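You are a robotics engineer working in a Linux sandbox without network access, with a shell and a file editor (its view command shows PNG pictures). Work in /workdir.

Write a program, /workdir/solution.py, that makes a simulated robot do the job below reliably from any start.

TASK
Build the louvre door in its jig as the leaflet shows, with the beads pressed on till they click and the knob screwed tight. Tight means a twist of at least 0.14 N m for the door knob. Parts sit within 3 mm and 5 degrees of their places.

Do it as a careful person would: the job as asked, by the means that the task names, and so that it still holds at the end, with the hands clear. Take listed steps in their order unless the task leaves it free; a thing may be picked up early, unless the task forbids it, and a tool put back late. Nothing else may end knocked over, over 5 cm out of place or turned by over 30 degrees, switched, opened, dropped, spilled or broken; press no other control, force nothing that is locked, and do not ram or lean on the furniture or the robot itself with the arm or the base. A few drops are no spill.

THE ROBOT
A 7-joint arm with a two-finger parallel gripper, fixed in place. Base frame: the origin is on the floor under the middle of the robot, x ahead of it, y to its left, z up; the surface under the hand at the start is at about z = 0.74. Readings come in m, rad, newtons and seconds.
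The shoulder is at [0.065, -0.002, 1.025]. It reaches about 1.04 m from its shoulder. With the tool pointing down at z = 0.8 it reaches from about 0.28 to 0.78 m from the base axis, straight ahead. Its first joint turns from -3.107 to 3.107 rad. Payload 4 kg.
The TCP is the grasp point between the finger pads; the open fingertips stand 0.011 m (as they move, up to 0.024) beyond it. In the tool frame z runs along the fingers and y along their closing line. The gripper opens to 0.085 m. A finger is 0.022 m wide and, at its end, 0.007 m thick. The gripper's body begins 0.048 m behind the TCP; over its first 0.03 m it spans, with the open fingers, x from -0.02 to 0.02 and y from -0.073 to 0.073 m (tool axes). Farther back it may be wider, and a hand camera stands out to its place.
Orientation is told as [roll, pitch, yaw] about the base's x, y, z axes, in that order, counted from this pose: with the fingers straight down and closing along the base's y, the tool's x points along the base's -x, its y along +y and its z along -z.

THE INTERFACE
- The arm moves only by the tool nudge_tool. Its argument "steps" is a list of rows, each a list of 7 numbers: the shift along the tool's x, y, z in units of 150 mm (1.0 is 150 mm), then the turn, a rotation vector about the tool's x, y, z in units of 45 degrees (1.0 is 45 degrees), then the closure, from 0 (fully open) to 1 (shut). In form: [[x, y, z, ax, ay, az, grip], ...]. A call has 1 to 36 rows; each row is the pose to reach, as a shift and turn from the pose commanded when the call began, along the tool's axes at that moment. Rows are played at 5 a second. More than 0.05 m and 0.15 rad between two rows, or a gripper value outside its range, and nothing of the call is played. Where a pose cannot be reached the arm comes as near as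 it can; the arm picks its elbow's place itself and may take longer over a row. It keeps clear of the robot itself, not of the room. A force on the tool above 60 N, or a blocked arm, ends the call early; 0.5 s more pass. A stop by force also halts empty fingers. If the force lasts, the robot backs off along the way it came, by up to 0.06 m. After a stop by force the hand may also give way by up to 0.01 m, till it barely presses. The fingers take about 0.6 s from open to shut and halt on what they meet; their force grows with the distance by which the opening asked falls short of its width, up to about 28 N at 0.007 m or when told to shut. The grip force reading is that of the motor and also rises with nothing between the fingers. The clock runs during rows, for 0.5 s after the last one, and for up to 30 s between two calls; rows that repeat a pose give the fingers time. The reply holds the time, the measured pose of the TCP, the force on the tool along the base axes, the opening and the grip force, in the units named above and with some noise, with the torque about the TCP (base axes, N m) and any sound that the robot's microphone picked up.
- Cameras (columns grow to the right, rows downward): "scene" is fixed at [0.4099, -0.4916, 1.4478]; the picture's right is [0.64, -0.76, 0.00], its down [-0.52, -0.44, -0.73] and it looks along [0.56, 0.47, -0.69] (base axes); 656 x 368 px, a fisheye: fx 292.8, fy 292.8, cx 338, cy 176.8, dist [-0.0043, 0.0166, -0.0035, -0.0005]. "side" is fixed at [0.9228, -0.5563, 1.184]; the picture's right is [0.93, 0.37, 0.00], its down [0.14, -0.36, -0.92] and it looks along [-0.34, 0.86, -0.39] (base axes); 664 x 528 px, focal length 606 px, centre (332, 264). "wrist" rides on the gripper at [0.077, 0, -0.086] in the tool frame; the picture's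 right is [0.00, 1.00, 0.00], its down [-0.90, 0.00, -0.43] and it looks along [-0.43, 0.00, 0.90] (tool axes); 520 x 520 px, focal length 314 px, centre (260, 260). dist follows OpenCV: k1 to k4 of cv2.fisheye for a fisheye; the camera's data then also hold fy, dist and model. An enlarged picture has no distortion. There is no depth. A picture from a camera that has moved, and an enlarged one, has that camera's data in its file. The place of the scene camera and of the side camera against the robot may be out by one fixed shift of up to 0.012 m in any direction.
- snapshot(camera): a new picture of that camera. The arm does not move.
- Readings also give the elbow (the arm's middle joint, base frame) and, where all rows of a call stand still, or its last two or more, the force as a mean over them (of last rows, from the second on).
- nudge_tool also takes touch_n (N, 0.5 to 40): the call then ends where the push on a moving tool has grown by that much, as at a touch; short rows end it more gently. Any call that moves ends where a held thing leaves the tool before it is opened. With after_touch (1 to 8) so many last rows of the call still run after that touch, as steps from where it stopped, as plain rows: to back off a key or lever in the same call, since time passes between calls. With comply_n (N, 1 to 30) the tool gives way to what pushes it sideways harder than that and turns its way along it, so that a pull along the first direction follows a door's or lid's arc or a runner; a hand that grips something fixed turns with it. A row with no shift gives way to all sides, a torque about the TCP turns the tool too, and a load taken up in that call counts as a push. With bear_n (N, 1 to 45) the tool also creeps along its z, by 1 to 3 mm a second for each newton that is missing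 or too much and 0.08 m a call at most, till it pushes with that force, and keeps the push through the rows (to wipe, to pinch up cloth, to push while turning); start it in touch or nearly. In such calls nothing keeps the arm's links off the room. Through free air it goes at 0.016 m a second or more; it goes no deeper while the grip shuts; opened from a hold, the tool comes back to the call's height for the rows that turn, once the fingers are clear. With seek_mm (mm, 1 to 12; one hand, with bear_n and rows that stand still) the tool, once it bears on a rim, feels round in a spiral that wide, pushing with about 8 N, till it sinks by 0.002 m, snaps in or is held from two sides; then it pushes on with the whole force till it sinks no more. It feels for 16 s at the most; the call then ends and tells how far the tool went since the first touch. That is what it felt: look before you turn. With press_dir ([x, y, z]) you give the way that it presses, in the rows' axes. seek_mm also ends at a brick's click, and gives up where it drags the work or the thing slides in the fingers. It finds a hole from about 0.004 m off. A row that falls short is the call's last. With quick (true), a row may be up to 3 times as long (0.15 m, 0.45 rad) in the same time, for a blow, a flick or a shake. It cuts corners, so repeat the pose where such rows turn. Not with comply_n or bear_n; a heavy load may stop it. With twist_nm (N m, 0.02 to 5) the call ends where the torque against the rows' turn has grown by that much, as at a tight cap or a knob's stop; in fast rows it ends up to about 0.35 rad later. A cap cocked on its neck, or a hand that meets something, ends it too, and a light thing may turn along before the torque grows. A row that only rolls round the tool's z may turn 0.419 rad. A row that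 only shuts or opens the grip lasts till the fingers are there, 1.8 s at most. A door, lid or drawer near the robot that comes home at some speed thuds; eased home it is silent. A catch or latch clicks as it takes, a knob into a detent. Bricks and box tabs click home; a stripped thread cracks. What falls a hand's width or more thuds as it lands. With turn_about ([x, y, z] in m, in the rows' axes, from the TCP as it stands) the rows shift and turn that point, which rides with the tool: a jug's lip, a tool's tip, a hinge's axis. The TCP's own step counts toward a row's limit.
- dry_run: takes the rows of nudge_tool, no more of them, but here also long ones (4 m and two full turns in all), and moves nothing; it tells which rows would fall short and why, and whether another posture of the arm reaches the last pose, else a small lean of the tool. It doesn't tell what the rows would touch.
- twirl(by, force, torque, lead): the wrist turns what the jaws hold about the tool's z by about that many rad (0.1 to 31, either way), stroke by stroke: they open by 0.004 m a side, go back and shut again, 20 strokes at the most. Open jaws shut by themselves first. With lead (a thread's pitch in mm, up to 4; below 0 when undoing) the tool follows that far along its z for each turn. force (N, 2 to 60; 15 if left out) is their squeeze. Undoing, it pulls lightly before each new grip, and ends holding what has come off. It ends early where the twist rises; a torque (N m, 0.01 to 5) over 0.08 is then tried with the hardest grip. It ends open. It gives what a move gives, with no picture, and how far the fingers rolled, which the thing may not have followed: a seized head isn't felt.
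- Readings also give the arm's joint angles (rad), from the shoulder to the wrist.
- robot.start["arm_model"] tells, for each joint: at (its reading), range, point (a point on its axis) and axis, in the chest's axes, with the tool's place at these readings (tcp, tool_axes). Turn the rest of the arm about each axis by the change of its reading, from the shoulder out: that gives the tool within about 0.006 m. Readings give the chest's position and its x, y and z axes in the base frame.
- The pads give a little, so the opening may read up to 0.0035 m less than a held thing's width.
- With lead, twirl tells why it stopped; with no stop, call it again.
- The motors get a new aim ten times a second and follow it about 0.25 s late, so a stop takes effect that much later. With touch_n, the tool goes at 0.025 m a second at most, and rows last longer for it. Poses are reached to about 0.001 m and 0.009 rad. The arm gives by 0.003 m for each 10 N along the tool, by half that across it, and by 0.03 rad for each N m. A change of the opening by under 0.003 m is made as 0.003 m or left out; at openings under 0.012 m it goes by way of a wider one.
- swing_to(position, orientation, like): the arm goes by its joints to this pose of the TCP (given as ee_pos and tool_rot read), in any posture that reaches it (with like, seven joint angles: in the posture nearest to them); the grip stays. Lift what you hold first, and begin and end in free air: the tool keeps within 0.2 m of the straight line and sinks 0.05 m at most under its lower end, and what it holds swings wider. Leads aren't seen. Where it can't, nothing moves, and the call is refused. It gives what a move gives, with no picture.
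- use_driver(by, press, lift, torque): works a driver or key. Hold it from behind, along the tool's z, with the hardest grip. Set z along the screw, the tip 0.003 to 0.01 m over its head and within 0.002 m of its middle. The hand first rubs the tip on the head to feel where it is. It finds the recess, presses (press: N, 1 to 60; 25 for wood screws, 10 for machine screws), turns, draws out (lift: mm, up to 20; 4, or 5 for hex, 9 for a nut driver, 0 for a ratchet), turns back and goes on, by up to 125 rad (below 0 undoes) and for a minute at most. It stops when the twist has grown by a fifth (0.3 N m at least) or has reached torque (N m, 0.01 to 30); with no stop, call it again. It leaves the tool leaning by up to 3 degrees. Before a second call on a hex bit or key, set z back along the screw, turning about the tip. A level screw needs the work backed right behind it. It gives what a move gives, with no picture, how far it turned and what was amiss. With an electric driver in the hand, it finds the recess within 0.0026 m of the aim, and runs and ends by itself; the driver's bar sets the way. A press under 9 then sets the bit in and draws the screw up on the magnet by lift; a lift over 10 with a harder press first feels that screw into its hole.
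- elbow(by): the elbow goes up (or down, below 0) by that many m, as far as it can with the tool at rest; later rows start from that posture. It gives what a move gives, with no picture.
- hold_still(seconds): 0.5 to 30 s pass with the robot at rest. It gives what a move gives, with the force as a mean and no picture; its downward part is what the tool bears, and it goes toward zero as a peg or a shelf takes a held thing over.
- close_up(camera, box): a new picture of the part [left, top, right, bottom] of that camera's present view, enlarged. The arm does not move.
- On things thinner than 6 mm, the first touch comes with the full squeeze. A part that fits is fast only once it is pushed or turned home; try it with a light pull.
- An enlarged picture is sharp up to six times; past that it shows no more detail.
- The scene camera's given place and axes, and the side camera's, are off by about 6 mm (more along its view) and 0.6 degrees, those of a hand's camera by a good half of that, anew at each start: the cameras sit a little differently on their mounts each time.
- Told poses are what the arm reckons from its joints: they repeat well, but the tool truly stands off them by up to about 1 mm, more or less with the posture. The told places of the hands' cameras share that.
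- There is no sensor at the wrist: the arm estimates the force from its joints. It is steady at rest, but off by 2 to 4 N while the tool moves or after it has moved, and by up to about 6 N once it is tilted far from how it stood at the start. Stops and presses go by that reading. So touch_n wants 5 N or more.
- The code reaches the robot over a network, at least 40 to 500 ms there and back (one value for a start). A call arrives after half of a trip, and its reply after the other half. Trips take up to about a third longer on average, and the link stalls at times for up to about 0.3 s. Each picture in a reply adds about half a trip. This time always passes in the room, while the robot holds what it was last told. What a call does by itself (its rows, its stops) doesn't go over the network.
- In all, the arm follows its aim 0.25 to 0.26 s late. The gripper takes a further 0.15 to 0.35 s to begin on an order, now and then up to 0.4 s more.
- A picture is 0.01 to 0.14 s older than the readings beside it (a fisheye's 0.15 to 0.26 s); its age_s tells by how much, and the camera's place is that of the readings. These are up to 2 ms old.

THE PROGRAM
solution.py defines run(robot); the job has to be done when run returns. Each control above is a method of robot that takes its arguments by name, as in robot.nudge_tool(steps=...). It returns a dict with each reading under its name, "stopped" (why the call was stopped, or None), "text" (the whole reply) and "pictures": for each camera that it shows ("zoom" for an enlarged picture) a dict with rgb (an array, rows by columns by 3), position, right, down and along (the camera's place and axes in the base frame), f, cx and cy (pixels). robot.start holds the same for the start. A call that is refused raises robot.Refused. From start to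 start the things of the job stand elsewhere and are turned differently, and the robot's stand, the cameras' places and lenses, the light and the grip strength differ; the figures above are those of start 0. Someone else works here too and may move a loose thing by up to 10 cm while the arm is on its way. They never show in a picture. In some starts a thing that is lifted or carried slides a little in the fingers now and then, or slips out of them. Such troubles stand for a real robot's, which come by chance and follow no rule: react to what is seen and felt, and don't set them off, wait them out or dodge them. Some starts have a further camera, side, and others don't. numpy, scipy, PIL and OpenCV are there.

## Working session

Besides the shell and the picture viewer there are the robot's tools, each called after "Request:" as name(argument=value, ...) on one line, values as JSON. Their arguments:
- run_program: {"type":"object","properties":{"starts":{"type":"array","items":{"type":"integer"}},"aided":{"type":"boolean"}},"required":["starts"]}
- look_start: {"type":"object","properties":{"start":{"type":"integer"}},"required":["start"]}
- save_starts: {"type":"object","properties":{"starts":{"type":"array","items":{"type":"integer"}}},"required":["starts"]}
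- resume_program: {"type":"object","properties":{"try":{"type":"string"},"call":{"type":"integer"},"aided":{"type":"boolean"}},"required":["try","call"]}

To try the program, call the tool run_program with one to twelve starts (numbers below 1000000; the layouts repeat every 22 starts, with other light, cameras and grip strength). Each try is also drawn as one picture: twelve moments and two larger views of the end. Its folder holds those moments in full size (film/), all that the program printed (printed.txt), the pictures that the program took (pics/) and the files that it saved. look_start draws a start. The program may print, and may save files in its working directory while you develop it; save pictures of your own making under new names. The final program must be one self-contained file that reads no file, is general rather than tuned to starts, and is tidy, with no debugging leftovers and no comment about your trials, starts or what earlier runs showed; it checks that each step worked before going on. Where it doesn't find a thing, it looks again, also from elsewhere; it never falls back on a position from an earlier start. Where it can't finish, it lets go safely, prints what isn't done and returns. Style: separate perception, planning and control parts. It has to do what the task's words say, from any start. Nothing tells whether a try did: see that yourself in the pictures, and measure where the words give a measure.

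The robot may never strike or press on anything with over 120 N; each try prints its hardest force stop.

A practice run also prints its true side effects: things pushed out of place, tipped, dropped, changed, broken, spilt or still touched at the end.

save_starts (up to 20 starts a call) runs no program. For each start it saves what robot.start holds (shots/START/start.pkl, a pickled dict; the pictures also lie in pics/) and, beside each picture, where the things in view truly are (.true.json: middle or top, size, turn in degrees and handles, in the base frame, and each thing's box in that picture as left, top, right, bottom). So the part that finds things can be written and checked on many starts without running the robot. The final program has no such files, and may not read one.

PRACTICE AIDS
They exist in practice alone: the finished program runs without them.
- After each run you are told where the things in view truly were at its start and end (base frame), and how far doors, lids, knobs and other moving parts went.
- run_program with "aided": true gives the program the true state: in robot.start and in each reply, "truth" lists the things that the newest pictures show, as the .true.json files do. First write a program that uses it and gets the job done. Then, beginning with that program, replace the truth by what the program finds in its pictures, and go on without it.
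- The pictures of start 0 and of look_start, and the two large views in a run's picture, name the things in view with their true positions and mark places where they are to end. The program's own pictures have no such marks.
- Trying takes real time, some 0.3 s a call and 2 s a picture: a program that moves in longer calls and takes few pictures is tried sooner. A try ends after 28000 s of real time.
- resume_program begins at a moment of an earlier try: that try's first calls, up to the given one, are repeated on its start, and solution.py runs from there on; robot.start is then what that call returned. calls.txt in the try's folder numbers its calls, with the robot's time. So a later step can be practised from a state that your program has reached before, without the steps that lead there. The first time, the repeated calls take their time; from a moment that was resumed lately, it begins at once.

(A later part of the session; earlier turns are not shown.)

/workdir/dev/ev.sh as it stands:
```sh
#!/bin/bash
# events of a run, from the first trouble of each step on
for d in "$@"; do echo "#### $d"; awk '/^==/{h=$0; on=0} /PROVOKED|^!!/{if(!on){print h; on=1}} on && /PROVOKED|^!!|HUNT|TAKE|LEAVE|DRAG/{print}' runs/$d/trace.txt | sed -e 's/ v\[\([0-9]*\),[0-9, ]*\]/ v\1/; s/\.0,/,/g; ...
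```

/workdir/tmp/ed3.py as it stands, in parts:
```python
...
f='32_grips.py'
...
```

Request:
run_program(starts=[158,159,160,161,162,163,164,165,166,167,168,169], aided=true)

```text
start 158: the program ran to its end; ended at 2816 s after 923 calls; force stops 0; side effects: none; picture: runs/038_start158/film.png
truly, at the start (base frame, m): knob stile middle [0.749, 0.147, 0.761], turned -1.0 degrees; plain stile middle [0.653, 0.227, 0.755], turned -178.0 degrees; door rail middle [0.689, -0.459, 0.755], turned 38.0 degrees; door rail middle [0.403, 0.354, 0.755], turned -127.0 degrees; walnut peg middle [0.587, 0.328, 0.767], turned 180.0 degrees; walnut peg middle [0.587, 0.292, 0.767], turned 180.0 degrees; walnut peg middle [0.623, 0.328, 0.767], turned 180.0 degrees; walnut peg middle [0.623, 0.292, 0.767], turned 180.0 degrees; louvre slat middle [0.39, -0.341, 0.77], turned -90.0 degrees; louvre slat middle [0.39, -0.367, 0.77], turned -90.0 degrees; louvre slat middle [0.39, -0.393, 0.77], turned -90.0 degrees; louvre slat middle [0.39, -0.419, 0.77], turned -90.0 degrees; louvre slat middle [0.39, -0.445, 0.77], turned -90.0 degrees; louvre slat middle [0.39, -0.471, 0.77], turned -90.0 degrees; louvre slat middle [0.39, -0.497, 0.77], turned -90.0 degrees; louvre slat middle [0.39, -0.523, 0.77], turned -90.0 degrees
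truly, at the end (base frame, m): knob stile middle [0.397, -0.1, 0.773], turned -90.0 degrees; plain stile middle [0.573, -0.1, 0.767], turned -90.0 degrees; door rail middle [0.485, -0.247, 0.767], turned 90.0 degrees; door rail middle [0.485, 0.047, 0.767], turned -90.0 degrees; walnut peg middle [0.397, -0.247, 0.773], turned 88.0 degrees; walnut peg middle [0.397, 0.047, 0.773], turned 151.0 degrees; walnut peg middle [0.573, -0.247, 0.773], turned 96.0 degrees; walnut peg middle [0.573, 0.047, 0.773], turned 135.0 degrees; louvre slat middle [0.485, 0.006, 0.768], turned -90.0 degrees; louvre slat middle [0.485, -0.202, 0.768], turned 90.0 degrees; louvre slat middle [0.486, -0.02, 0.768], turned -90.0 degrees; louvre slat middle [0.485, -0.176, 0.768], turned -90.0 degrees; louvre slat middle [0.485, -0.046, 0.768], turned -90.0 degrees; louvre slat middle [0.486, -0.072, 0.768], turned -90.0 degrees; louvre slat middle [0.485, -0.098, 0.768], turned -90.0 degrees; louvre slat middle [0.485, -0.124, 0.768], turned -90.0 degrees
The door is built.

start 159: the program ran to its end; ended at 2058 s after 742 calls; force stops 0; side effects: none; picture: runs/038_start159/film.png
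truly, at the start (base frame, m): knob stile middle [0.474, 0.05, 0.761], turned 3.0 degrees; plain stile middle [0.468, 0.122, 0.755], turned -1.0 degrees; door rail middle [0.714, -0.536, 0.755], turned 122.0 degrees; door rail middle [0.381, 0.279, 0.755], turned 16.0 degrees; walnut peg middle [0.587, 0.228, 0.767], turned 180.0 degrees; walnut peg middle [0.587, 0.192, 0.767], turned 180.0 degrees; walnut peg middle [0.623, 0.228, 0.767], turned 180.0 degrees; walnut peg middle [0.623, 0.192, 0.767], turned 180.0 degrees; louvre slat middle [0.39, -0.441, 0.77], turned -90.0 degrees; louvre slat middle [0.39, -0.467, 0.77], turned -90.0 degrees; louvre slat middle [0.39, -0.493, 0.77], turned -90.0 degrees; louvre slat middle [0.39, -0.519, 0.77], turned -90.0 degrees; louvre slat middle [0.39, -0.545, 0.77], turned -90.0 degrees; louvre slat middle [0.39, -0.571, 0.77], turned -90.0 degrees; louvre slat middle [0.39, -0.597, 0.77], turned -90.0 degrees; louvre slat middle [0.39, -0.623, 0.77], turned -90.0 degrees
truly, at the end (base frame, m): knob stile middle [0.397, -0.2, 0.773], turned -90.0 degrees; plain stile middle [0.573, -0.2, 0.767], turned -90.0 degrees; door rail middle [0.485, -0.347, 0.767], turned 90.0 degrees; door rail middle [0.485, -0.053, 0.767], turned -90.0 degrees; walnut peg middle [0.574, -0.053, 0.773], turned 135.0 degrees; walnut peg middle [0.397, -0.053, 0.773], turned 165.0 degrees; walnut peg middle [0.573, -0.347, 0.773], turned 135.0 degrees; walnut peg middle [0.397, -0.347, 0.773], turned 99.0 degrees; louvre slat middle [0.485, -0.093, 0.768], turned -90.0 degrees; louvre slat middle [0.485, -0.119, 0.768], turned -90.0 degrees; louvre slat middle [0.485, -0.145, 0.768], turned -90.0 degrees; louvre slat middle [0.485,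 -0.171, 0.768], turned -90.0 degrees; louvre slat middle [0.485, -0.301, 0.768], turned 90.0 degrees; louvre slat middle [0.485, -0.275, 0.768], turned 90.0 degrees; louvre slat middle [0.485, -0.197, 0.768], turned -90.0 degrees; louvre slat middle [0.485, -0.249, 0.768], turned 90.0 degrees
The door is built.

start 160: the program did not end by itself; ended at 1052 s after 437 calls; force stops 0; side effects: none; picture: runs/038_start160/film.png
truly, at the start (base frame, m): knob stile middle [0.3, 0.449, 0.761], turned 47.0 degrees; plain stile middle [0.252, 0.5, 0.755], turned 45.0 degrees; door rail middle [0.925, 0.099, 0.755], turned -151.0 degrees; door rail middle [0.113, 0.542, 0.755], turned 156.0 degrees; walnut peg middle [0.254, 0.647, 0.767], turned -135.0 degrees; walnut peg middle [0.279, 0.622, 0.767], turned -135.0 degrees; walnut peg middle [0.279, 0.673, 0.767], turned -135.0 degrees; walnut peg middle [0.305, 0.647, 0.767], turned -135.0 degrees; louvre slat middle [0.588, 0.035, 0.77], turned -45.0 degrees; louvre slat middle [0.606, 0.016, 0.77], turned -45.0 degrees; louvre slat middle [0.624, -0.002, 0.77], turned -45.0 degrees; louvre slat middle [0.643, -0.02, 0.77], turned -45.0 degrees; louvre slat middle [0.661, -0.039, 0.77], turned -45.0 degrees; louvre slat middle [0.68, -0.057, 0.77], turned -45.0 degrees; louvre slat middle [0.698, -0.076, 0.77], turned -45.0 degrees; louvre slat middle [0.716, -0.094, 0.77], turned -45.0 degrees
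truly, at the end (base frame, m): knob stile middle [0.422, 0.21, 0.773], turned -45.0 degrees; plain stile middle [0.547, 0.335, 0.767], turned -45.0 degrees; door rail middle [0.589, 0.169, 0.767], turned 135.0 degrees; door rail middle [0.381, 0.377, 0.767], turned 135.0 degrees; walnut peg middle [0.443, 0.438, 0.773], turned 180.0 degrees; walnut peg middle [0.318, 0.314, 0.773], turned -161.0 degrees; walnut peg middle [0.651, 0.231, 0.773], turned 136.0 degrees; walnut peg middle [0.527, 0.106, 0.773], turned 166.0 degrees; louvre slat middle [0.409, 0.347, 0.768], turned -45.0 degrees; louvre slat middle [0.427, 0.329, 0.768], turned -45.0 degrees; louvre slat middle [0.446, 0.311, 0.768], turned -45.0 degrees; louvre slat middle [0.464, 0.293, 0.768], turned -45.0 degrees; louvre slat middle [0.596, -0.104, 0.762], turned -44.0 degrees; louvre slat middle [0.672, -0.064, 0.77], turned -45.0 degrees; louvre slat middle [0.698, -0.076, 0.77], turned -45.0 degrees; louvre slat middle [0.716, -0.094, 0.77], turned -45.0 degrees

start 161: the program ran to its end; ended at 2194 s after 828 calls; force stops 0; side effects: none; picture: runs/038_start161/film.png
truly, at the start (base frame, m): knob stile middle [0.37, 0.437, 0.761], turned -139.0 degrees; plain stile middle [0.288, 0.465, 0.755], turned 45.0 degrees; door rail middle [0.944, 0.128, 0.755], turned 56.0 degrees; door rail middle [0.16, 0.57, 0.755], turned -124.0 degrees; walnut peg middle [0.289, 0.612, 0.767], turned -135.0 degrees; walnut peg middle [0.315, 0.586, 0.767], turned -135.0 degrees; walnut peg middle [0.315, 0.637, 0.767], turned -135.0 degrees; walnut peg middle [0.34, 0.612, 0.767], turned -135.0 degrees; louvre slat middle [0.623, -0.001, 0.77], turned -45.0 degrees; louvre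 slat middle [0.641, -0.019, 0.77], turned -45.0 degrees; louvre slat middle [0.66, -0.037, 0.77], turned -45.0 degrees; louvre slat middle [0.678, -0.056, 0.77], turned -45.0 degrees; louvre slat middle [0.697, -0.074, 0.77], turned -45.0 degrees; louvre slat middle [0.715, -0.093, 0.77], turned -45.0 degrees; louvre slat middle [0.733, -0.111, 0.77], turned -45.0 degrees; louvre slat middle [0.752, -0.129, 0.77], turned -45.0 degrees
truly, at the end (base frame, m): knob stile middle [0.457, 0.175, 0.773], turned -45.0 degrees; plain stile middle [0.582, 0.3, 0.767], turned -45.0 degrees; door rail middle [0.624, 0.133, 0.767], turned 135.0 degrees; door rail middle [0.415, 0.341, 0.767], turned 135.0 degrees; walnut peg middle [0.478, 0.403, 0.773], turned -120.0 degrees; walnut peg middle [0.354, 0.278, 0.773], turned -120.0 degrees; walnut peg middle [0.686, 0.195, 0.773], turned 135.0 degrees; walnut peg middle [0.561, 0.071, 0.773], turned -180.0 degrees; louvre slat middle [0.444, 0.312, 0.768], turned -45.0 degrees; louvre slat middle [0.462, 0.294, 0.768], turned -45.0 degrees; louvre slat middle [0.481, 0.275, 0.768], turned -45.0 degrees; louvre slat middle [0.499, 0.257, 0.768], turned -45.0 degrees; louvre slat middle [0.591, 0.165, 0.768], turned -45.0 degrees; louvre slat middle [0.517, 0.238, 0.768], turned -45.0 degrees; louvre slat middle [0.536, 0.22, 0.768], turned -45.0 degrees; louvre slat middle [0.554, 0.202, 0.768], turned -45.0 degrees
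The door is built.

start 162: the program ran to its end; ended at 1876 s after 658 calls; force stops 0; side effects: none; picture: runs/038_start162/film.png
truly, at the start (base frame, m): knob stile middle [0.337, 0.497, 0.761], turned 45.0 degrees; plain stile middle [0.277, 0.535, 0.755], turned 44.0 degrees; door rail middle [0.943, 0.255, 0.755], turned 114.0 degrees; door rail middle [0.193, 0.714, 0.755], turned -64.0 degrees; walnut peg middle [0.289, 0.682, 0.767], turned -135.0 degrees; walnut peg middle [0.315, 0.657, 0.767], turned -135.0 degrees; walnut peg middle [0.315, 0.708, 0.767], turned -135.0 degrees; walnut peg middle [0.34, 0.682, 0.767], turned -135.0 degrees; louvre slat middle [0.623, 0.07, 0.77], turned -45.0 degrees; louvre slat middle [0.641, 0.052, 0.77], turned -45.0 degrees; louvre slat middle [0.66, 0.033, 0.77], turned -45.0 degrees; louvre slat middle [0.678, 0.015, 0.77], turned -45.0 degrees; louvre slat middle [0.697, -0.004, 0.77], turned -45.0 degrees; louvre slat middle [0.715, -0.022, 0.77], turned -45.0 degrees; louvre slat middle [0.733, -0.04, 0.77], turned -45.0 degrees; louvre slat middle [0.752, -0.059, 0.77], turned -45.0 degrees
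truly, at the end (base frame, m): knob stile middle [0.457, 0.245, 0.773], turned -45.0 degrees; plain stile middle [0.582, 0.37, 0.767], turned -45.0 degrees; door rail middle [0.624, 0.203, 0.767], turned 135.0 degrees; door rail middle [0.415, 0.412, 0.767], turned -45.0 degrees; walnut peg middle [0.478, 0.474, 0.773], turned -120.0 degrees; walnut peg middle [0.354, 0.349, 0.773], turned 171.0 degrees; walnut peg middle [0.686, 0.266, 0.773], turned -180.0 degrees; walnut peg middle [0.561, 0.141, 0.773], turned 143.0 degrees; louvre slat middle [0.444, 0.383, 0.768], turned -45.0 degrees; louvre slat middle [0.462, 0.365, 0.768], turned -45.0 degrees; louvre slat middle [0.481, 0.346, 0.768], turned -45.0 degrees; louvre slat middle [0.499, 0.328, 0.768], turned -45.0 degrees; louvre slat middle [0.518, 0.31, 0.768], turned -45.0 degrees; louvre slat middle [0.536, 0.291, 0.768], turned -45.0 degrees; louvre slat middle [0.555, 0.273, 0.768], turned -45.0 degrees; louvre slat middle [0.573, 0.255, 0.768], turned -45.0 degrees
The door is built.

start 163: the program ran to its end; ended at 1653 s after 655 calls; force stops 0; side effects: none; picture: runs/038_start163/film.png
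truly, at the start (base frame, m): knob stile middle [0.337, 0.471, 0.761], turned -136.0 degrees; plain stile middle [0.281, 0.521, 0.755], turned 44.0 degrees; door rail middle [0.87, 0.15, 0.755], turned 44.0 degrees; door rail middle [0.16, 0.634, 0.755], turned -119.0 degrees; walnut peg middle [0.289, 0.682, 0.767], turned -135.0 degrees; walnut peg middle [0.315, 0.657, 0.767], turned -135.0 degrees; walnut peg middle [0.315, 0.708, 0.767], turned -135.0 degrees; walnut peg middle [0.34, 0.682, 0.767], turned -135.0 degrees; louvre slat middle [0.623, 0.07, 0.77], turned -45.0 degrees; louvre slat middle [0.641, 0.052, 0.77], turned -45.0 degrees; louvre slat middle [0.66, 0.033, 0.77], turned -45.0 degrees; louvre slat middle [0.678, 0.015, 0.77], turned -45.0 degrees; louvre slat middle [0.697, -0.003, 0.77], turned -45.0 degrees; louvre slat middle [0.715, -0.022, 0.77], turned -45.0 degrees; louvre slat middle [0.733, -0.04, 0.77], turned -45.0 degrees; louvre slat middle [0.752, -0.059, 0.77], turned -45.0 degrees
truly, at the end (base frame, m): knob stile middle [0.457, 0.245, 0.773], turned -45.0 degrees; plain stile middle [0.582, 0.37, 0.767], turned -45.0 degrees; door rail middle [0.624, 0.204, 0.767], turned -45.0 degrees; door rail middle [0.415, 0.412, 0.767], turned 135.0 degrees; walnut peg middle [0.477, 0.474, 0.773], turned -180.0 degrees; walnut peg middle [0.353, 0.35, 0.773], turned -180.0 degrees; walnut peg middle [0.686, 0.266, 0.773], turned -180.0 degrees; walnut peg middle [0.561, 0.142, 0.773], turned 123.0 degrees; louvre slat middle [0.444, 0.383, 0.768], turned -45.0 degrees; louvre slat middle [0.462, 0.365, 0.768], turned -45.0 degrees; louvre slat middle [0.481, 0.346, 0.768], turned -45.0 degrees; louvre slat middle [0.499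, 0.327, 0.768], turned -45.0 degrees; louvre slat middle [0.517, 0.309, 0.768], turned -45.0 degrees; louvre slat middle [0.536, 0.291, 0.768], turned -45.0 degrees; louvre slat middle [0.554, 0.272, 0.768], turned -45.0 degrees; louvre slat middle [0.572, 0.254, 0.768], turned -45.0 degrees
The door is built.

start 164: the program ran to its end; ended at 2504 s after 889 calls; force stops 0; side effects: none; picture: runs/038_start164/film.png
truly, at the start (base frame, m): knob stile middle [0.223, 0.508, 0.761], turned 40.0 degrees; plain stile middle [0.182, 0.571, 0.755], turned 45.0 degrees; door rail middle [0.823, 0.227, 0.755], turned 51.0 degrees; door rail middle [0.06, 0.656, 0.755], turned -95.0 degrees; walnut peg middle [0.183, 0.718, 0.767], turned -135.0 degrees; walnut peg middle [0.208, 0.692, 0.767], turned -135.0 degrees; walnut peg middle [0.208, 0.743, 0.767], turned -135.0 degrees; walnut peg middle [0.234, 0.718, 0.767], turned -135.0 degrees; louvre slat middle [0.517, 0.105, 0.77], turned -45.0 degrees; louvre slat middle [0.535, 0.087, 0.77], turned -45.0 degrees; louvre slat middle [0.554, 0.069, 0.77], turned -45.0 degrees; louvre slat middle [0.572, 0.05, 0.77], turned -45.0 degrees; louvre slat middle [0.59, 0.032, 0.77], turned -45.0 degrees; louvre slat middle [0.609, 0.014, 0.77], turned -45.0 degrees; louvre slat middle [0.627, -0.005, 0.77], turned -45.0 degrees; louvre slat middle [0.646, -0.023, 0.77], turned -45.0 degrees
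truly, at the end (base frame, m): knob stile middle [0.351, 0.281, 0.773], turned -45.0 degrees; plain stile middle [0.476, 0.406, 0.767], turned -45.0 degrees; door rail middle [0.517, 0.239, 0.767], turned 135.0 degrees; door rail middle [0.309, 0.447, 0.767], turned 135.0 degrees; walnut peg middle [0.455, 0.177, 0.773], turned 180.0 degrees; walnut peg middle [0.247, 0.385, 0.773], turned -150.0 degrees; walnut peg middle [0.58, 0.301, 0.773], turned 180.0 degrees; walnut peg middle [0.372, 0.509, 0.773], turned -180.0 degrees; louvre slat middle [0.338, 0.418, 0.768], turned -45.0 degrees; louvre slat middle [0.485, 0.271, 0.768], turned -45.0 degrees; louvre slat middle [0.356, 0.4, 0.768], turned -45.0 degrees; louvre slat middle [0.466, 0.289, 0.768], turned 135.0 degrees; louvre slat middle [0.448, 0.308, 0.768], turned 135.0 degrees; louvre slat middle [0.375, 0.381, 0.768], turned -45.0 degrees; louvre slat middle [0.393, 0.364, 0.768], turned -45.0 degrees; louvre slat middle [0.411, 0.345, 0.768], turned -45.0 degrees
The door is built.

start 165: the program did not end by itself; ended at 960 s after 359 calls; force stops 0; side effects: ld peg3 on the floor; picture: runs/038_start165/film.png
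truly, at the start (base frame, m): knob stile middle [0.328, 0.39, 0.761], turned 50.0 degrees; plain stile middle [0.306, 0.494, 0.755], turned 40.0 degrees; door rail middle [0.962, 0.032, 0.755], turned -135.0 degrees; door rail middle [0.143, 0.498, 0.755], turned -62.0 degrees; walnut peg middle [0.289, 0.612, 0.767], turned -135.0 degrees; walnut peg middle [0.315, 0.586, 0.767], turned -135.0 degrees; walnut peg middle [0.315, 0.637, 0.767], turned -135.0 degrees; walnut peg middle [0.34, 0.612, 0.767], turned -135.0 degrees; louvre slat middle [0.623, -0.001, 0.77], turned -45.0 degrees; louvre slat middle [0.641, -0.019, 0.77], turned -45.0 degrees; louvre slat middle [0.66, -0.037, 0.77], turned -45.0 degrees; louvre slat middle [0.678, -0.056, 0.77], turned -45.0 degrees; louvre slat middle [0.697, -0.074, 0.77], turned -45.0 degrees; louvre slat middle [0.715, -0.092, 0.77], turned -45.0 degrees; louvre slat middle [0.733, -0.111, 0.77], turned -45.0 degrees; louvre slat middle [0.752, -0.129, 0.77], turned -45.0 degrees
truly, at the end (base frame, m): knob stile middle [0.457, 0.174, 0.773], turned -45.0 degrees; plain stile middle [0.582, 0.299, 0.767], turned -45.0 degrees; door rail middle [0.623, 0.132, 0.767], turned -45.0 degrees; door rail middle [0.415, 0.34, 0.767], turned -45.0 degrees; walnut peg middle [0.478, 0.403, 0.773], turned 180.0 degrees; walnut peg middle [0.353, 0.278, 0.773], turned -135.0 degrees; walnut peg middle [-0.089, 0.294, 0.004], turned 80.0 degrees; louvre slat middle [0.623, -0.001, 0.77], turned -45.0 degrees; louvre slat middle [0.641, -0.019, 0.77], turned -45.0 degrees; louvre slat middle [0.66, -0.037, 0.77], turned -45.0 degrees; louvre slat middle [0.678, -0.056, 0.77], turned -45.0 degrees; louvre slat middle [0.697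, -0.074, 0.77], turned -45.0 degrees; louvre slat middle [0.715, -0.092, 0.77], turned -45.0 degrees; louvre slat middle [0.733, -0.111, 0.77], turned -45.0 degrees; louvre slat middle [0.752, -0.129, 0.77], turned -45.0 degrees; louvre slat middle [0.77, -0.148, 0.77], turned -45.0 degrees

start 166: the program ran to its end; ended at 1667 s after 676 calls; force stops 0; side effects: none; picture: runs/038_start166/film.png
truly, at the start (base frame, m): knob stile middle [0.393, 0.525, 0.761], turned 46.0 degrees; plain stile middle [0.309, 0.534, 0.755], turned 46.0 degrees; door rail middle [1.016, 0.275, 0.755], turned 73.0 degrees; door rail middle [0.158, 0.61, 0.755], turned 54.0 degrees; walnut peg middle [0.289, 0.682, 0.767], turned -135.0 degrees; walnut peg middle [0.315, 0.657, 0.767], turned -135.0 degrees; walnut peg middle [0.315, 0.708, 0.767], turned -135.0 degrees; walnut peg middle [0.34, 0.682, 0.767], turned -135.0 degrees; louvre slat middle [0.623, 0.07, 0.77], turned -45.0 degrees; louvre slat middle [0.641, 0.052, 0.77], turned -45.0 degrees; louvre slat middle [0.66, 0.033, 0.77], turned -45.0 degrees; louvre slat middle [0.678, 0.015, 0.77], turned -45.0 degrees; louvre slat middle [0.697, -0.003, 0.77], turned -45.0 degrees; louvre slat middle [0.715, -0.022, 0.77], turned -45.0 degrees; louvre slat middle [0.733, -0.04, 0.77], turned -45.0 degrees; louvre slat middle [0.752, -0.059, 0.77], turned -45.0 degrees
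truly, at the end (base frame, m): knob stile middle [0.458, 0.246, 0.773], turned -45.0 degrees; plain stile middle [0.582, 0.37, 0.767], turned -45.0 degrees; door rail middle [0.624, 0.204, 0.767], turned 135.0 degrees; door rail middle [0.416, 0.412, 0.767], turned -45.0 degrees; walnut peg middle [0.478, 0.474, 0.773], turned -30.0 degrees; walnut peg middle [0.353, 0.349, 0.773], turned -87.0 degrees; walnut peg middle [0.686, 0.266, 0.773], turned 180.0 degrees; walnut peg middle [0.562, 0.142, 0.773], turned 138.0 degrees; louvre slat middle [0.445, 0.383, 0.768], turned -45.0 degrees; louvre slat middle [0.463, 0.365, 0.768], turned -45.0 degrees; louvre slat middle [0.481, 0.347, 0.768], turned -45.0 degrees; louvre slat middle [0.499, 0.328, 0.768], turned -45.0 degrees; louvre slat middle [0.518, 0.31, 0.768], turned -45.0 degrees; louvre slat middle [0.536, 0.291, 0.768], turned -45.0 degrees; louvre slat middle [0.554, 0.273, 0.768], turned -45.0 degrees; louvre slat middle [0.591, 0.236, 0.768], turned 135.0 degrees
The door is built.

start 167: the program ran to its end; ended at 1668 s after 667 calls; force stops 0; side effects: none; picture: runs/038_start167/film.png
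truly, at the start (base frame, m): knob stile middle [0.284, 0.437, 0.761], turned 44.0 degrees; plain stile middle [0.251, 0.514, 0.755], turned 45.0 degrees; door rail middle [0.879, 0.105, 0.755], turned 33.0 degrees; door rail middle [0.097, 0.613, 0.755], turned 112.0 degrees; walnut peg middle [0.254, 0.647, 0.767], turned -135.0 degrees; walnut peg middle [0.279, 0.622, 0.767], turned -135.0 degrees; walnut peg middle [0.279, 0.673, 0.767], turned -135.0 degrees; walnut peg middle [0.305, 0.647, 0.767], turned -135.0 degrees; louvre slat middle [0.588, 0.035, 0.77], turned -45.0 degrees; louvre slat middle [0.606, 0.016, 0.77], turned -45.0 degrees; louvre slat middle [0.624, -0.002, 0.77], turned -45.0 degrees; louvre slat middle [0.643, -0.02, 0.77], turned -45.0 degrees; louvre slat middle [0.661, -0.039, 0.77], turned -45.0 degrees; louvre slat middle [0.68, -0.057, 0.77], turned -45.0 degrees; louvre slat middle [0.698, -0.076, 0.77], turned -45.0 degrees; louvre slat middle [0.716, -0.094, 0.77], turned -45.0 degrees
truly, at the end (base frame, m): knob stile middle [0.422, 0.21, 0.773], turned -45.0 degrees; plain stile middle [0.547, 0.335, 0.767], turned -45.0 degrees; door rail middle [0.588, 0.168, 0.767], turned -45.0 degrees; door rail middle [0.38, 0.376, 0.767], turned 135.0 degrees; walnut peg middle [0.442, 0.439, 0.773], turned -180.0 degrees; walnut peg middle [0.318, 0.314, 0.773], turned -180.0 degrees; walnut peg middle [0.65, 0.231, 0.773], turned -25.0 degrees; walnut peg middle [0.526, 0.106, 0.773], turned 135.0 degrees; louvre slat middle [0.409, 0.348, 0.768], turned -45.0 degrees; louvre slat middle [0.428, 0.33, 0.768], turned -45.0 degrees; louvre slat middle [0.446, 0.311, 0.768], turned -45.0 degrees; louvre slat middle [0.464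, 0.293, 0.768], turned -45.0 degrees; louvre slat middle [0.482, 0.274, 0.768], turned -45.0 degrees; louvre slat middle [0.5, 0.256, 0.768], turned -45.0 degrees; louvre slat middle [0.519, 0.237, 0.768], turned -45.0 degrees; louvre slat middle [0.537, 0.219, 0.768], turned -45.0 degrees
The door is built.

start 168: the program ran to its end; ended at 1298 s after 498 calls; force stops 0; side effects: none; picture: runs/038_start168/film.png
truly, at the start (base frame, m): knob stile middle [0.481, 0.207, 0.761], turned 0.0 degrees; plain stile middle [0.483, 0.275, 0.755], turned -2.0 degrees; door rail middle [0.787, -0.309, 0.755], turned -10.0 degrees; door rail middle [0.77, 0.447, 0.755], turned -79.0 degrees; walnut peg middle [0.587, 0.378, 0.767], turned 180.0 degrees; walnut peg middle [0.587, 0.342, 0.767], turned 180.0 degrees; walnut peg middle [0.623, 0.378, 0.767], turned 180.0 degrees; walnut peg middle [0.623, 0.342, 0.767], turned 180.0 degrees; louvre slat middle [0.39, -0.291, 0.77], turned -90.0 degrees; louvre slat middle [0.39, -0.317, 0.77], turned -90.0 degrees; louvre slat middle [0.39, -0.343, 0.77], turned -90.0 degrees; louvre slat middle [0.39, -0.369, 0.77], turned -90.0 degrees; louvre slat middle [0.39, -0.395, 0.77], turned -90.0 degrees; louvre slat middle [0.39, -0.421, 0.77], turned -90.0 degrees; louvre slat middle [0.39, -0.447, 0.77], turned -90.0 degrees; louvre slat middle [0.39, -0.473, 0.77], turned -90.0 degrees
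truly, at the end (base frame, m): knob stile middle [0.397, -0.05, 0.773], turned -90.0 degrees; plain stile middle [0.573, -0.05, 0.767], turned -90.0 degrees; door rail middle [0.485, 0.097, 0.767], turned -90.0 degrees; door rail middle [0.485, -0.197, 0.767], turned -90.0 degrees; walnut peg middle [0.397, -0.197, 0.773], turned 80.0 degrees; walnut peg middle [0.397, 0.097, 0.773], turned 135.0 degrees; walnut peg middle [0.573, -0.197, 0.773], turned 135.0 degrees; walnut peg middle [0.573, 0.097, 0.773], turned 135.0 degrees; louvre slat middle [0.486, 0.057, 0.768], turned -90.0 degrees; louvre slat middle [0.485, 0.031, 0.768], turned -90.0 degrees; louvre slat middle [0.485, 0.005, 0.768], turned -90.0 degrees; louvre slat middle [0.486, -0.021, 0.768], turned -90.0 degrees; louvre slat middle [0.485, -0.047, 0.768], turned -90.0 degrees; louvre slat middle [0.485, -0.073, 0.768], turned -90.0 degrees; louvre slat middle [0.485, -0.099, 0.768], turned -90.0 degrees; louvre slat middle [0.485, -0.125, 0.768], turned -90.0 degrees
The door is built.

start 169: the program ran to its end; ended at 1657 s after 655 calls; force stops 0; side effects: none; picture: runs/038_start169/film.png
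truly, at the start (base frame, m): knob stile middle [0.467, 0.088, 0.761], turned -2.0 degrees; plain stile middle [0.604, 0.168, 0.755], turned -4.0 degrees; door rail middle [0.743, -0.522, 0.755], turned -141.0 degrees; door rail middle [0.4, 0.33, 0.755], turned 173.0 degrees; walnut peg middle [0.587, 0.278, 0.767], turned 180.0 degrees; walnut peg middle [0.587, 0.242, 0.767], turned 180.0 degrees; walnut peg middle [0.623, 0.278, 0.767], turned 180.0 degrees; walnut peg middle [0.623, 0.242, 0.767], turned 180.0 degrees; louvre slat middle [0.39, -0.391, 0.77], turned -90.0 degrees; louvre slat middle [0.39, -0.417, 0.77], turned -90.0 degrees; louvre slat middle [0.39, -0.443, 0.77], turned -90.0 degrees; louvre slat middle [0.39, -0.469, 0.77], turned -90.0 degrees; louvre slat middle [0.39, -0.495, 0.77], turned -90.0 degrees; louvre slat middle [0.39, -0.521, 0.77], turned -90.0 degrees; louvre slat middle [0.39, -0.547, 0.77], turned -90.0 degrees; louvre slat middle [0.39, -0.573, 0.77], turned -90.0 degrees
truly, at the end (base frame, m): knob stile middle [0.397, -0.15, 0.773], turned -90.0 degrees; plain stile middle [0.573, -0.15, 0.767], turned -90.0 degrees; door rail middle [0.485, -0.298, 0.767], turned -90.0 degrees; door rail middle [0.485, -0.003, 0.767], turned 90.0 degrees; walnut peg middle [0.397, -0.297, 0.773], turned 84.0 degrees; walnut peg middle [0.397, -0.003, 0.773], turned -135.0 degrees; walnut peg middle [0.573, -0.297, 0.773], turned 90.0 degrees; walnut peg middle [0.573, -0.003, 0.773], turned 135.0 degrees; louvre slat middle [0.485, -0.043, 0.768], turned -90.0 degrees; louvre slat middle [0.485, -0.069, 0.768], turned -90.0 degrees; louvre slat middle [0.485, -0.095, 0.768], turned -90.0 degrees; louvre slat middle [0.485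, -0.121, 0.768], turned -90.0 degrees; louvre slat middle [0.484, -0.147, 0.768], turned -90.0 degrees; louvre slat middle [0.484, -0.173, 0.768], turned -90.0 degrees; louvre slat middle [0.484, -0.199, 0.768], turned -90.0 degrees; louvre slat middle [0.484, -0.225, 0.768], turned -90.0 degrees
The door is built.
```

```bash
cd /workdir; for r in 160 165; do echo "######## $r"; ls -la runs/038_start$r | head -20; cat runs/038_start$r/printed.txt | tail -5; tail -4 runs/038_start$r/calls.txt | cut -c1-250; tail -5 runs/038_start$r/trace.txt | cut -c1-250; done; bash dev/ev.sh 038_start160 038_start165
```

```text
######## 160
total 8524
drwxr-xr-x   4 agent agent    4096 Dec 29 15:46 .
drwxr-xr-x 147 agent agent    4096 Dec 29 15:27 ..
-rw-r--r--   1 agent agent    9672 Jan  1  1970 calls.txt
-rw-r--r--   1 agent agent 7207209 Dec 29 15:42 ckpt.pkl
drwxr-xr-x   2 agent agent    4096 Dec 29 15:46 film
-rw-r--r--   1 agent agent 1359115 Jan  1  1970 film.png
drwxr-xr-x   2 agent agent   12288 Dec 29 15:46 pics
-rw-r--r--   1 agent agent       0 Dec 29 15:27 printed.txt
-rw-r--r--   1 agent agent  122045 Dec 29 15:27 solution.py
434 1048.4 s nudge_tool
435 1048.5 s snapshot
436 1051.6 s nudge_tool
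437 1051.7 s snapshot
######## 165
total 5108
drwxr-xr-x   4 agent agent    4096 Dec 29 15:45 .
drwxr-xr-x 147 agent agent    4096 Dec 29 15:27 ..
-rw-r--r--   1 agent agent    7863 Jan  1  1970 calls.txt
-rw-r--r--   1 agent agent 3775890 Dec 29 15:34 ckpt.pkl
drwxr-xr-x   2 agent agent    4096 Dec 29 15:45 film
-rw-r--r--   1 agent agent 1297847 Jan  1  1970 film.png
drwxr-xr-x   2 agent agent   12288 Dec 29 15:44 pics
-rw-r--r--   1 agent agent       0 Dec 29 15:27 printed.txt
-rw-r--r--   1 agent agent  122045 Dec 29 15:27 solution.py
356 956.1 s nudge_tool
357 956.4 s snapshot
358 959.6 s nudge_tool
359 959.9 s snapshot
#### 038_start160
#### 038_start165tail: cannot open 'runs/038_start160/trace.txt' for reading: No such file or directory
tail: cannot open 'runs/038_start165/trace.txt' for reading: No such file or directory
awk: fatal: cannot open file `runs/038_start160/trace.txt' for reading: No such file or directory
awk: fatal: cannot open file `runs/038_start165/trace.txt' for reading: No such file or directory
```

```bash
cd /workdir && cat dev/src/20_perception.py dev/src/24_scene.py
```

```text
# ======================================================================================
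# Perception
# ======================================================================================

class Optics:
    """What has been learnt about the hand camera: its place on the tool, the error of that, and its colours."""

    def __init__(self):
        self.mount = CAMERA_MOUNT
        self.mount_error = np.eye(4)
        self.table_colour = None


class View:
    """One picture of the hand camera."""

    def __init__(self, picture, gap, optics):
        self.rgb = np.ascontiguousarray(picture['rgb'][..., :3])
        self.focal, self.centre = picture['f'], np.array([picture['cx'], picture['cy']]) - 0.5
        axes = Rotation.from_matrix(np.column_stack([picture[k] for k in ('right', 'down', 'along')])).as_matrix()
        self.told = frame(1000 * np.asarray(picture['position']), axes)
        self.optics = optics
        self.hidden = np.zeros(self.rgb.shape[:2], np.uint8)
        for solid in finger_solids(gap):
            self.paint(self.hidden, self.pixels(apply(inv(optics.mount @ optics.mount_error), solid)))
        self.hidden[[0, 1, -2, -1]] = self.hidden[:, [0, 1, -2, -1]] = 1
        self.depth = np.full(self.hidden.shape, 3000, np.float32)       # how far each pixel can see at the most

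    @property
    def pose(self):
        return self.told @ self.optics.mount_error

    @property
    def hand(self):
        """The pose of the tool when the picture was taken."""
        return self.told @ inv(self.optics.mount)

    def materials(self):
        return materials(self)

    def pixels(self, local):
        return self.focal * local[..., :2] / np.maximum(local[..., 2:], 5) + self.centre

    def rays(self, pixels):
        """The points at a depth of 1 that these pixels see, in the camera's frame."""
        return np.concatenate([(pixels - self.centre) / self.focal, np.ones((*pixels.shape[:-1], 1))], axis=-1)

    def project(self, points):
        return self.pixels(apply(inv(self.pose), points))

    def scale(self, points):
        """Pixels per millimetre at these points."""
        return self.focal / np.maximum(apply(inv(self.pose), points)[..., 2], 5)

    def sample(self, pixels, image=None, border=0):
        flat = np.asarray(pixels, np.float32).reshape(-1, pixels.shape[-2], 2)
        image = self.rgb.astype(np.float32) if image is None else image
        values = cv2.remap(image, flat, None, cv2.INTER_LINEAR, borderValue=(border,) * 4)
        return values.reshape(pixels.shape[:-1] + image.shape[2:])

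    def silhouette(self, corners, margin=0.0):
        """The mask of a convex solid, as far as that lies in front of the camera, widened by a margin in millimetres."""
        local, mask = apply(inv(self.pose), corners), np.zeros_like(self.hidden)
        front, back = local[local[:, 2] >= 20, None], local[local[:, 2] < 20]
        if len(front):
            cuts = front + (back - front) * (front[..., 2:] - 20) / (front[..., 2:] - back[:, 2:])
            self.paint(mask, self.pixels(np.vstack([front[:, 0], *cuts])), margin and 1 + margin * self.focal / front[..., 2].mean())
        return mask

    def covered(self, screens=()):
        """The mask of the pixels that the hand or these things take up."""
        solids = [apply(thing.pose, solid) for thing in screens for solid in thing.shape.solids]
        return np.max([self.hidden, *(self.silhouette(solid, 0.8) for solid in solids)], axis=0)

    @staticmethod
    def paint(mask, pixels, margin=0):
        hull = cv2.convexHull(np.clip(pixels, -30000, 30000).round().astype(np.int32))
        cv2.fillConvexPoly(mask, hull, 1)
        if margin:
            cv2.polylines(mask, [hull], True, 1, int(min(2 * margin + 1, 200)))


# ---- materials and the plan view -----------------------------------------------------

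MATERIALS = ('table', 'wood', 'walnut', 'steel', 'brass', 'paper', 'pine', 'dark wood')


def log_colour(view):
    red, green, blue = cv2.split(np.log(cv2.GaussianBlur(view.rgb.astype(np.float32), (0, 0), 0.7) + 6))
    return np.dstack([red - green, blue - green, green])


def is_green(colours):
    return (colours[..., 0] < -0.07) & (colours[..., 1] < 0) & (colours[..., 2] > 4)


def table_colour(views):
    """The median colour of the green table top, or None where too little of it shows."""
    colours = np.vstack([log_colour(view)[view.hidden == 0][::7] for view in views])
    green = colours[is_green(colours)]
    return np.median(green, axis=0) if len(green) > 1500 else None


def materials(view):
    """For each pixel, how much it looks like each of MATERIALS (0 to 1)."""
    reference, own = view.optics.table_colour.copy(), table_colour([view])
    if own is not None:
        reference[2] = own[2]
    warm, blue, light = cv2.split((log_colour(view) - reference).astype(np.float32))
    yellow = warm - blue + 0.2 * ramp(view.rgb[..., 0].astype(np.float32), 245, 253) * ramp(blue, 0.02, -0.03)
    bright, burnt_out = ramp(light, -0.2, 0.02), ramp(view.rgb[..., :2].min(2).astype(np.float32), 243, 252)
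    return np.dstack([ramp(warm, 0.17, 0.09) * ramp(abs(blue), 0.15, 0.09) * ramp(light, -1.2, -0.9),
                      np.maximum(ramp(yellow, 0.28, 0.38) * bright, burnt_out),
                      ramp(warm, 0.17, 0.27) * ramp(light, 0.05, -0.08) * ramp(blue, -0.2, -0.1),
                      ramp(blue, 0.1, 0.16) * ramp(warm, 0.32, 0.25),
                      ramp(blue, -0.25, -0.38) * ramp(light, -0.3, 0),
                      ramp(yellow, 0.36, 0.3) * ramp(warm, 0.1, 0.17) * bright,
                      np.maximum(ramp(yellow, 0.28, 0.38) * np.maximum(bright, ramp(blue, -0.15, -0.25)), burnt_out),
                      ramp(warm, 0.14, 0.24) * ramp(light, 0.05, -0.15)]).astype(np.float32)


class PlanView:
    """The materials that some pictures show in a level plane, seen as from straight above."""

    CELL = 2.0

    def __init__(self, views, height, low, high, screens=()):
        self.height, self.origin = height, np.asarray(low[:2], float)
        x, y = np.meshgrid(*[np.arange(a, b, self.CELL) for a, b in zip(low[:2], high[:2])])
        points = np.dstack([x, y, np.full_like(x, height)])
        total, weights = np.zeros(x.shape + (len(MATERIALS),), np.float32), np.zeros(x.shape, np.float32)
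        for view in views:
            pixels, eye = view.project(points), view.pose[:3, 3]
            steepness = (eye[2] - height) / norm(points - eye)
            weight = (view.sample(pixels, view.covered(screens), 1) == 0) * (steepness > 0.5) * steepness ** 12
            total += weight[..., None] * np.dstack([view.sample(pixels, view.materials[..., :4].copy()),
                                                    view.sample(pixels, view.materials[..., 4:].copy())])
            weights += weight
        self.layers = {name: total[..., k] / np.maximum(weights, 1e-9) for k, name in enumerate(MATERIALS)}
        self.layers['seen'] = (weights > 0).astype(np.float32)

    def cells(self, points):
        return (np.asarray(points)[..., :2] - self.origin) / self.CELL

    def places(self, mask, stride=2):
        return np.argwhere(mask[::stride, ::stride])[:, ::-1] * stride * self.CELL + self.origin

    def erase(self, thing, margin=2):
        """Takes a thing that is already known out of the plan."""
        mask = np.zeros(self.layers['seen'].shape, np.uint8)
        View.paint(mask, self.cells(apply(thing.pose, box(*zip(thing.shape.low, thing.shape.high)))), margin / self.CELL)
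        for name in ('wood', 'brass', 'paper', 'pine') + (() if thing.shape is REST else ('walnut',)):
            self.layers[name][mask > 0] = 0

    def scores(self, pattern, places, yaws):
        """How well the pattern matches at each yaw (rows) and place (columns)."""
        result = np.zeros((len(yaws), len(places)), np.float32)
        cells = self.cells(places).astype(np.float32)
        for row, yaw in zip(result, yaws):
            axes = turn(z=yaw)[:2, :2] / self.CELL
            for layer, weight, points in pattern.zones:
                where = cells[:, None] + (points @ axes.T).astype(np.float32)
                row += weight * cv2.remap(self.layers[layer], where, None, cv2.INTER_LINEAR).mean(1)
        return result

    def refine(self, pattern, place, yaw, step):
        """The best (score, level pose at the table's height) near this place and yaw."""
        places, yaws = place + grid(span(-5, 5, 1), span(-5, 5, 1)), yaw + np.linspace(-step, step, 9)
        scores = self.scores(pattern, places, yaws)
        row, column = np.unravel_index(scores.argmax(), scores.shape)
        return scores.max(), shift(*places[column], TABLE_Z) @ turn(z=yaws[row])

    def find(self, pattern, count, within):
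        """The best matches of a pattern as (score, pose)."""
        layer, _, points = pattern.zones[0]
        places = self.places(within & (cv2.blur(self.layers[layer], (pattern.blur, pattern.blur)) > 0.15))[:30000]
        step = min(pattern.period, np.degrees(5 / norm(points).max()))
        yaws = np.arange(0, pattern.period, step)
        if not len(places):
            return []
        scores, found = self.scores(pattern, places, yaws), []
        while len(found) < count and scores.max() > 0.7 * pattern.least:
            left, matches = scores.max(0), []
            for _ in range(12):
                best = left.argmax()
                matches.append(self.refine(pattern, places[best], yaws[scores[:, best].argmax()], step))
                left[norm(places - places[best]) < 10] = 0
            score, pose = max(matches, key=lambda match: match[0])
            if score < pattern.least:
                break
            found.append((score, pose))
            local = apply(inv(pose), np.c_[places, np.full(len(places), TABLE_Z)])[:, :2]
            scores[:, (abs(local) < abs(points).max(0) + 10).all(1)] = 0
        return found


class Pattern:
    """How a thing looks from above: zones of (layer, weight, points), the first of them its body."""

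    def __init__(self, height, period, least, blur, *zones):
        self.height, self.period, self.least, self.blur, self.zones = height, period, least, blur, zones


def bar_pattern(layer, height, length, width, least):
    """A bar of this half length and half width with something else around it."""
    along, across = span(6 - length, length - 6, 12), span(4 - width, width - 4, 12)
    return Pattern(height, 180, least, 5, (layer, 0.6, grid(along, across)),
                   (layer, 0.4, grid((4 - length, length - 4), across)),
                   (layer, -0.5, grid(along, (-width - 6, width + 6))),
                   (layer, -0.5, grid((-length - 7, length + 7), across)))


def ring(radius, count=12, centres=((0, 0),)):
    angles = np.arange(count) * 2 * np.pi / count
    return np.vstack([centre + radius * np.c_[np.cos(angles), np.sin(angles)] for centre in np.asarray(centres)])


JIG_PATTERN = Pattern(15, 180, 0.5, 15, ('steel', 0.5, grid(span(-110, 110, 28), span(-58, 58, 29))),
                      ('steel', 0.5, np.vstack([grid(span(-120, 120, 30), (-120, 120)), grid((-178, 178), span(-60, 60, 20))])),
                      ('steel', -1, np.vstack([grid(span(-120, 120, 30), (-73, 73)), grid((-126, 126), span(-60, 60, 20))])))
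STILE_PATTERN = bar_pattern('wood', 26, 168, 20, 0.55)
RAIL_PATTERN = bar_pattern('wood', 30, 110, 21, 0.55)
BEAD_PATTERN = bar_pattern('walnut', 17, 125, 12, 0.5)
RACK_PATTERN = Pattern(41, 180, 0.55, 15, ('wood', 0.3, grid(span(-40, 40, 20), RACK_Y)),
                       ('wood', 0.8, grid((-69, 69), RACK_Y)), ('wood', -0.8, grid((-69, 69), RACK_Y[1:] - 13)),
                       ('wood', -0.4, grid((-79, 79), RACK_Y)))
BLOCK_PATTERN = Pattern(18, 90, 0.6, 9, ('wood', 0.6, np.vstack([ring(8, 4), ring(18, 4), ring(28, 4), box(28, 28, 0)[::2, :2]])),
                        ('wood', 0.4, np.vstack([grid((-29, 29), (-6, 6)), grid((-6, 6), (-29, 29))])),
                        ('wood', -1, np.vstack([grid((-36, 36), span(-28, 28, 14)), grid(span(-28, 28, 14), (-36, 36))])))
REST_PATTERN = Pattern(10, 180, 0.35, 15, ('pine', 0.5, grid(span(-60, 60, 15), span(-36, 36, 8))),
                       ('pine', 0.6, grid((-63, 63), span(-36, 36, 8))), ('pine', -0.6, grid((-71, 71), span(-36, 36, 8))),
                       ('table', -0.8, grid(span(-60, 60, 20), span(-37, 37, 18))),
                       ('table', 0.4, grid(span(-60, 60, 20), (-47, 47))))
KNOB_PATTERN = Pattern(24, 30, 0.36, 3, ('wood', 0.5, np.vstack([ring(5), ring(12)])), ('brass', 0.6, ring(11)),
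                       ('wood', -0.7, ring(22, 24)), ('paper', -1, ring(30, 24)))
LEAFLET_PATTERN = Pattern(0, 360, 0.55, 3, ('paper', 0.8, grid(span(-200, 200, 16), [5])),
                          ('paper', -0.8, grid(span(-200, 200, 16), [-5])),
                          ('paper', 0.2, grid((-204, 204), (4, 8))), ('paper', -0.2, grid((-222, 222), (0, 4))))
PATTERNS = {KNOB_STILE: STILE_PATTERN, PLAIN_STILE: STILE_PATTERN, RAIL: RAIL_PATTERN, BEAD: BEAD_PATTERN,
            KNOB: KNOB_PATTERN, RACK: RACK_PATTERN, BLOCK: BLOCK_PATTERN, REST: REST_PATTERN}
# ---- finding the things on the table -------------------------------------------------

def table_outline(views):
    """The corners of the table top."""
    plan = PlanView(views, TABLE_Z, (-500, -1300), (1400, 1300))
    green = cv2.morphologyEx((plan.layers['table'] > 0.7).astype(np.uint8), cv2.MORPH_OPEN, np.ones((5, 5)))
    count, labels, stats, _ = cv2.connectedComponentsWithStats(cv2.dilate(green, np.ones((9, 9))))
    if count < 2:
        raise Setback('the table is not in view')
    top = plan.places((labels == 1 + stats[1:, cv2.CC_STAT_AREA].argmax()) & (green > 0))
    return cv2.boxPoints(cv2.minAreaRect(top.astype(np.float32))).astype(float)


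def search(views, pattern, count, table, known=(), near=None, radius=300):
    """Level poses at which these pictures show the pattern on the table, leaving out what is known."""
    low, high = table.min(0) - 40, table.max(0) + 40
    if near is not None:
        low, high = near[:2] - radius, near[:2] + radius
    plan = PlanView(views, TABLE_Z + pattern.height, low, high, [t for t in known if t.shape is LEAFLET])
    within = np.zeros(plan.layers['seen'].shape, np.uint8)
    View.paint(within, plan.cells(table + 0.06 * (table.mean(0) - table)))
    for thing in known:
        if thing.shape is not LEAFLET:
            plan.erase(thing)
    return [pose for _, pose in plan.find(pattern, count, within > 0)]


def has_gone(view, thing):
    """Whether the picture shows bare table where this part was lying."""
    pattern = PATTERNS[thing.shape]
    points = apply(thing.pose, np.pad(pattern.zones[0][2], ((0, 0), (0, 1))))
    points[:, 2] = TABLE_Z + pattern.height
    pixels = view.project(points)[None]
    return np.mean(view.sample(pixels, view.materials[..., 0].copy()) * (view.sample(pixels, view.hidden, 1) == 0)) > 0.12


def shows_table(view):
    """Whether the green table top shows in the middle third of the picture."""
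    return is_green(np.array_split(log_colour(view), 3, axis=1)[1]).mean() > 0.06


def clutter(views, table, known):
    """Places on the table that are neither bare nor taken up by a known thing."""
    plans = [PlanView([view], TABLE_Z, table.min(0), table.max(0)) for view in views]
    taken = np.max([plan.layers['table'] for plan in plans], axis=0) < 0.5
    places = plans[0].places(cv2.erode(taken.astype(np.uint8), np.ones((5, 5))), 4)
    for thing in known:
        local = apply(inv(thing.pose), np.c_[places, np.full(len(places), TABLE_Z)])
        places = places[((local < thing.shape.low - 12) | (local > thing.shape.high + 12))[:, :2].any(1)]
    return places


def ways_to_lie(shape, pose):
    """What a part may be that a pattern has found at this level pose."""
    if shape in STILES:
        return [Thing(stile, pose @ shift(x) @ turn(z=yaw)) for stile in STILES for yaw in (0, 180) for x in range(-20, 21, 8)]
    if shape is BEAD:
        return [Thing(shape, pose @ shift(0, 4 * sin(roll), z - 12) @ turn(x=roll))
                for z, roll in ((12, 0), (7, 0), (7, BEAD_ROLL), (7, -BEAD_ROLL))]
    if shape in (KNOB, BLOCK):
        return [Thing(shape, pose @ shift(x, y)) for x, y in ((0, 0), *ring(4, 4))]
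    return [Thing(shape, pose)]
```

```bash
cd /workdir && ls runs/038_start160/pics | grep png | tail -42 | tr '\n' ' '; python3 - <<'E'
import glob,cv2,numpy as np
fs=sorted(glob.glob('/workdir/runs/038_start160/pics/*wrist.png'))[-36:-10]
fs=[fs[k] for k in (0,3,6,9,12,15,18,21,24)]
ims=[cv2.putText(cv2.resize(cv2.imread(f),(400,400)),f.split('/')[-1][:4],(5,20),0,0.6,(0,0,255),2) for f in fs]
cv2.imwrite('/workdir/tmp/a.png',np.vstack([np.hstack(ims[i:i+3]) for i in (0,3,6)]))
E
awk '$1>330 && $1<415{printf "%s:%s ", $1, substr($4,1,2)}' runs/038_start160/calls.txt
```

```text
345_wrist.png 349_wrist.png 357_wrist.png 366_wrist.png 370_wrist.png 378_wrist.png 387_wrist.png 391_wrist.png 399_wrist.png 408_wrist.png 412_wrist.png 417_wrist.png 419_wrist.png 421_wrist.png 423_wrist.png 426_wrist.png 428_wrist.png 430_wrist.png 433_wrist.png 436_wrist.png 438_wrist.png 440_wrist.png 443_wrist.png 447_wrist.png 449_wrist.png 451_wrist.png 453_wrist.png 456_wrist.png 458_wrist.png 460_wrist.png 462_wrist.png 465_wrist.png 467_wrist.png 469_wrist.png 471_wrist.png 473_wrist.png 475_wrist.png 477_wrist.png 479_wrist.png 481_wrist.png 484_wrist.png 486_wrist.png 331:nu 332:nu 333:nu 334:sn 335:nu 336:nu 337:nu 338:nu 339:nu 340:nu 341:nu 342:nu 343:sn 344:nu 345:nu 346:sn 347:nu 348:nu 349:nu 350:nu 351:nu 352:nu 353:nu 354:sn 355:nu 356:nu 357:nu 358:nu 359:nu 360:nu 361:nu 362:nu 363:sn 364:nu 365:nu 366:sn 367:nu 368:nu 369:nu 370:nu 371:sn 372:nu 373:sn 374:nu 375:sn 376:nu 377:sn 378:nu 379:nu 380:sn 381:nu 382:sn 383:nu 384:sn 385:nu 386:sn 387:nu 388:nu 389:sn 390:nu 391:sn 392:nu 393:sn 394:nu 395:nu 396:sn 397:nu 398:nu 399:sn 400:nu 401:sn 402:nu 403:sn 404:nu 405:sn 406:nu 407:nu 408:sn 409:nu 410:sn 411:nu 412:sn 413:nu 414:sn 
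```

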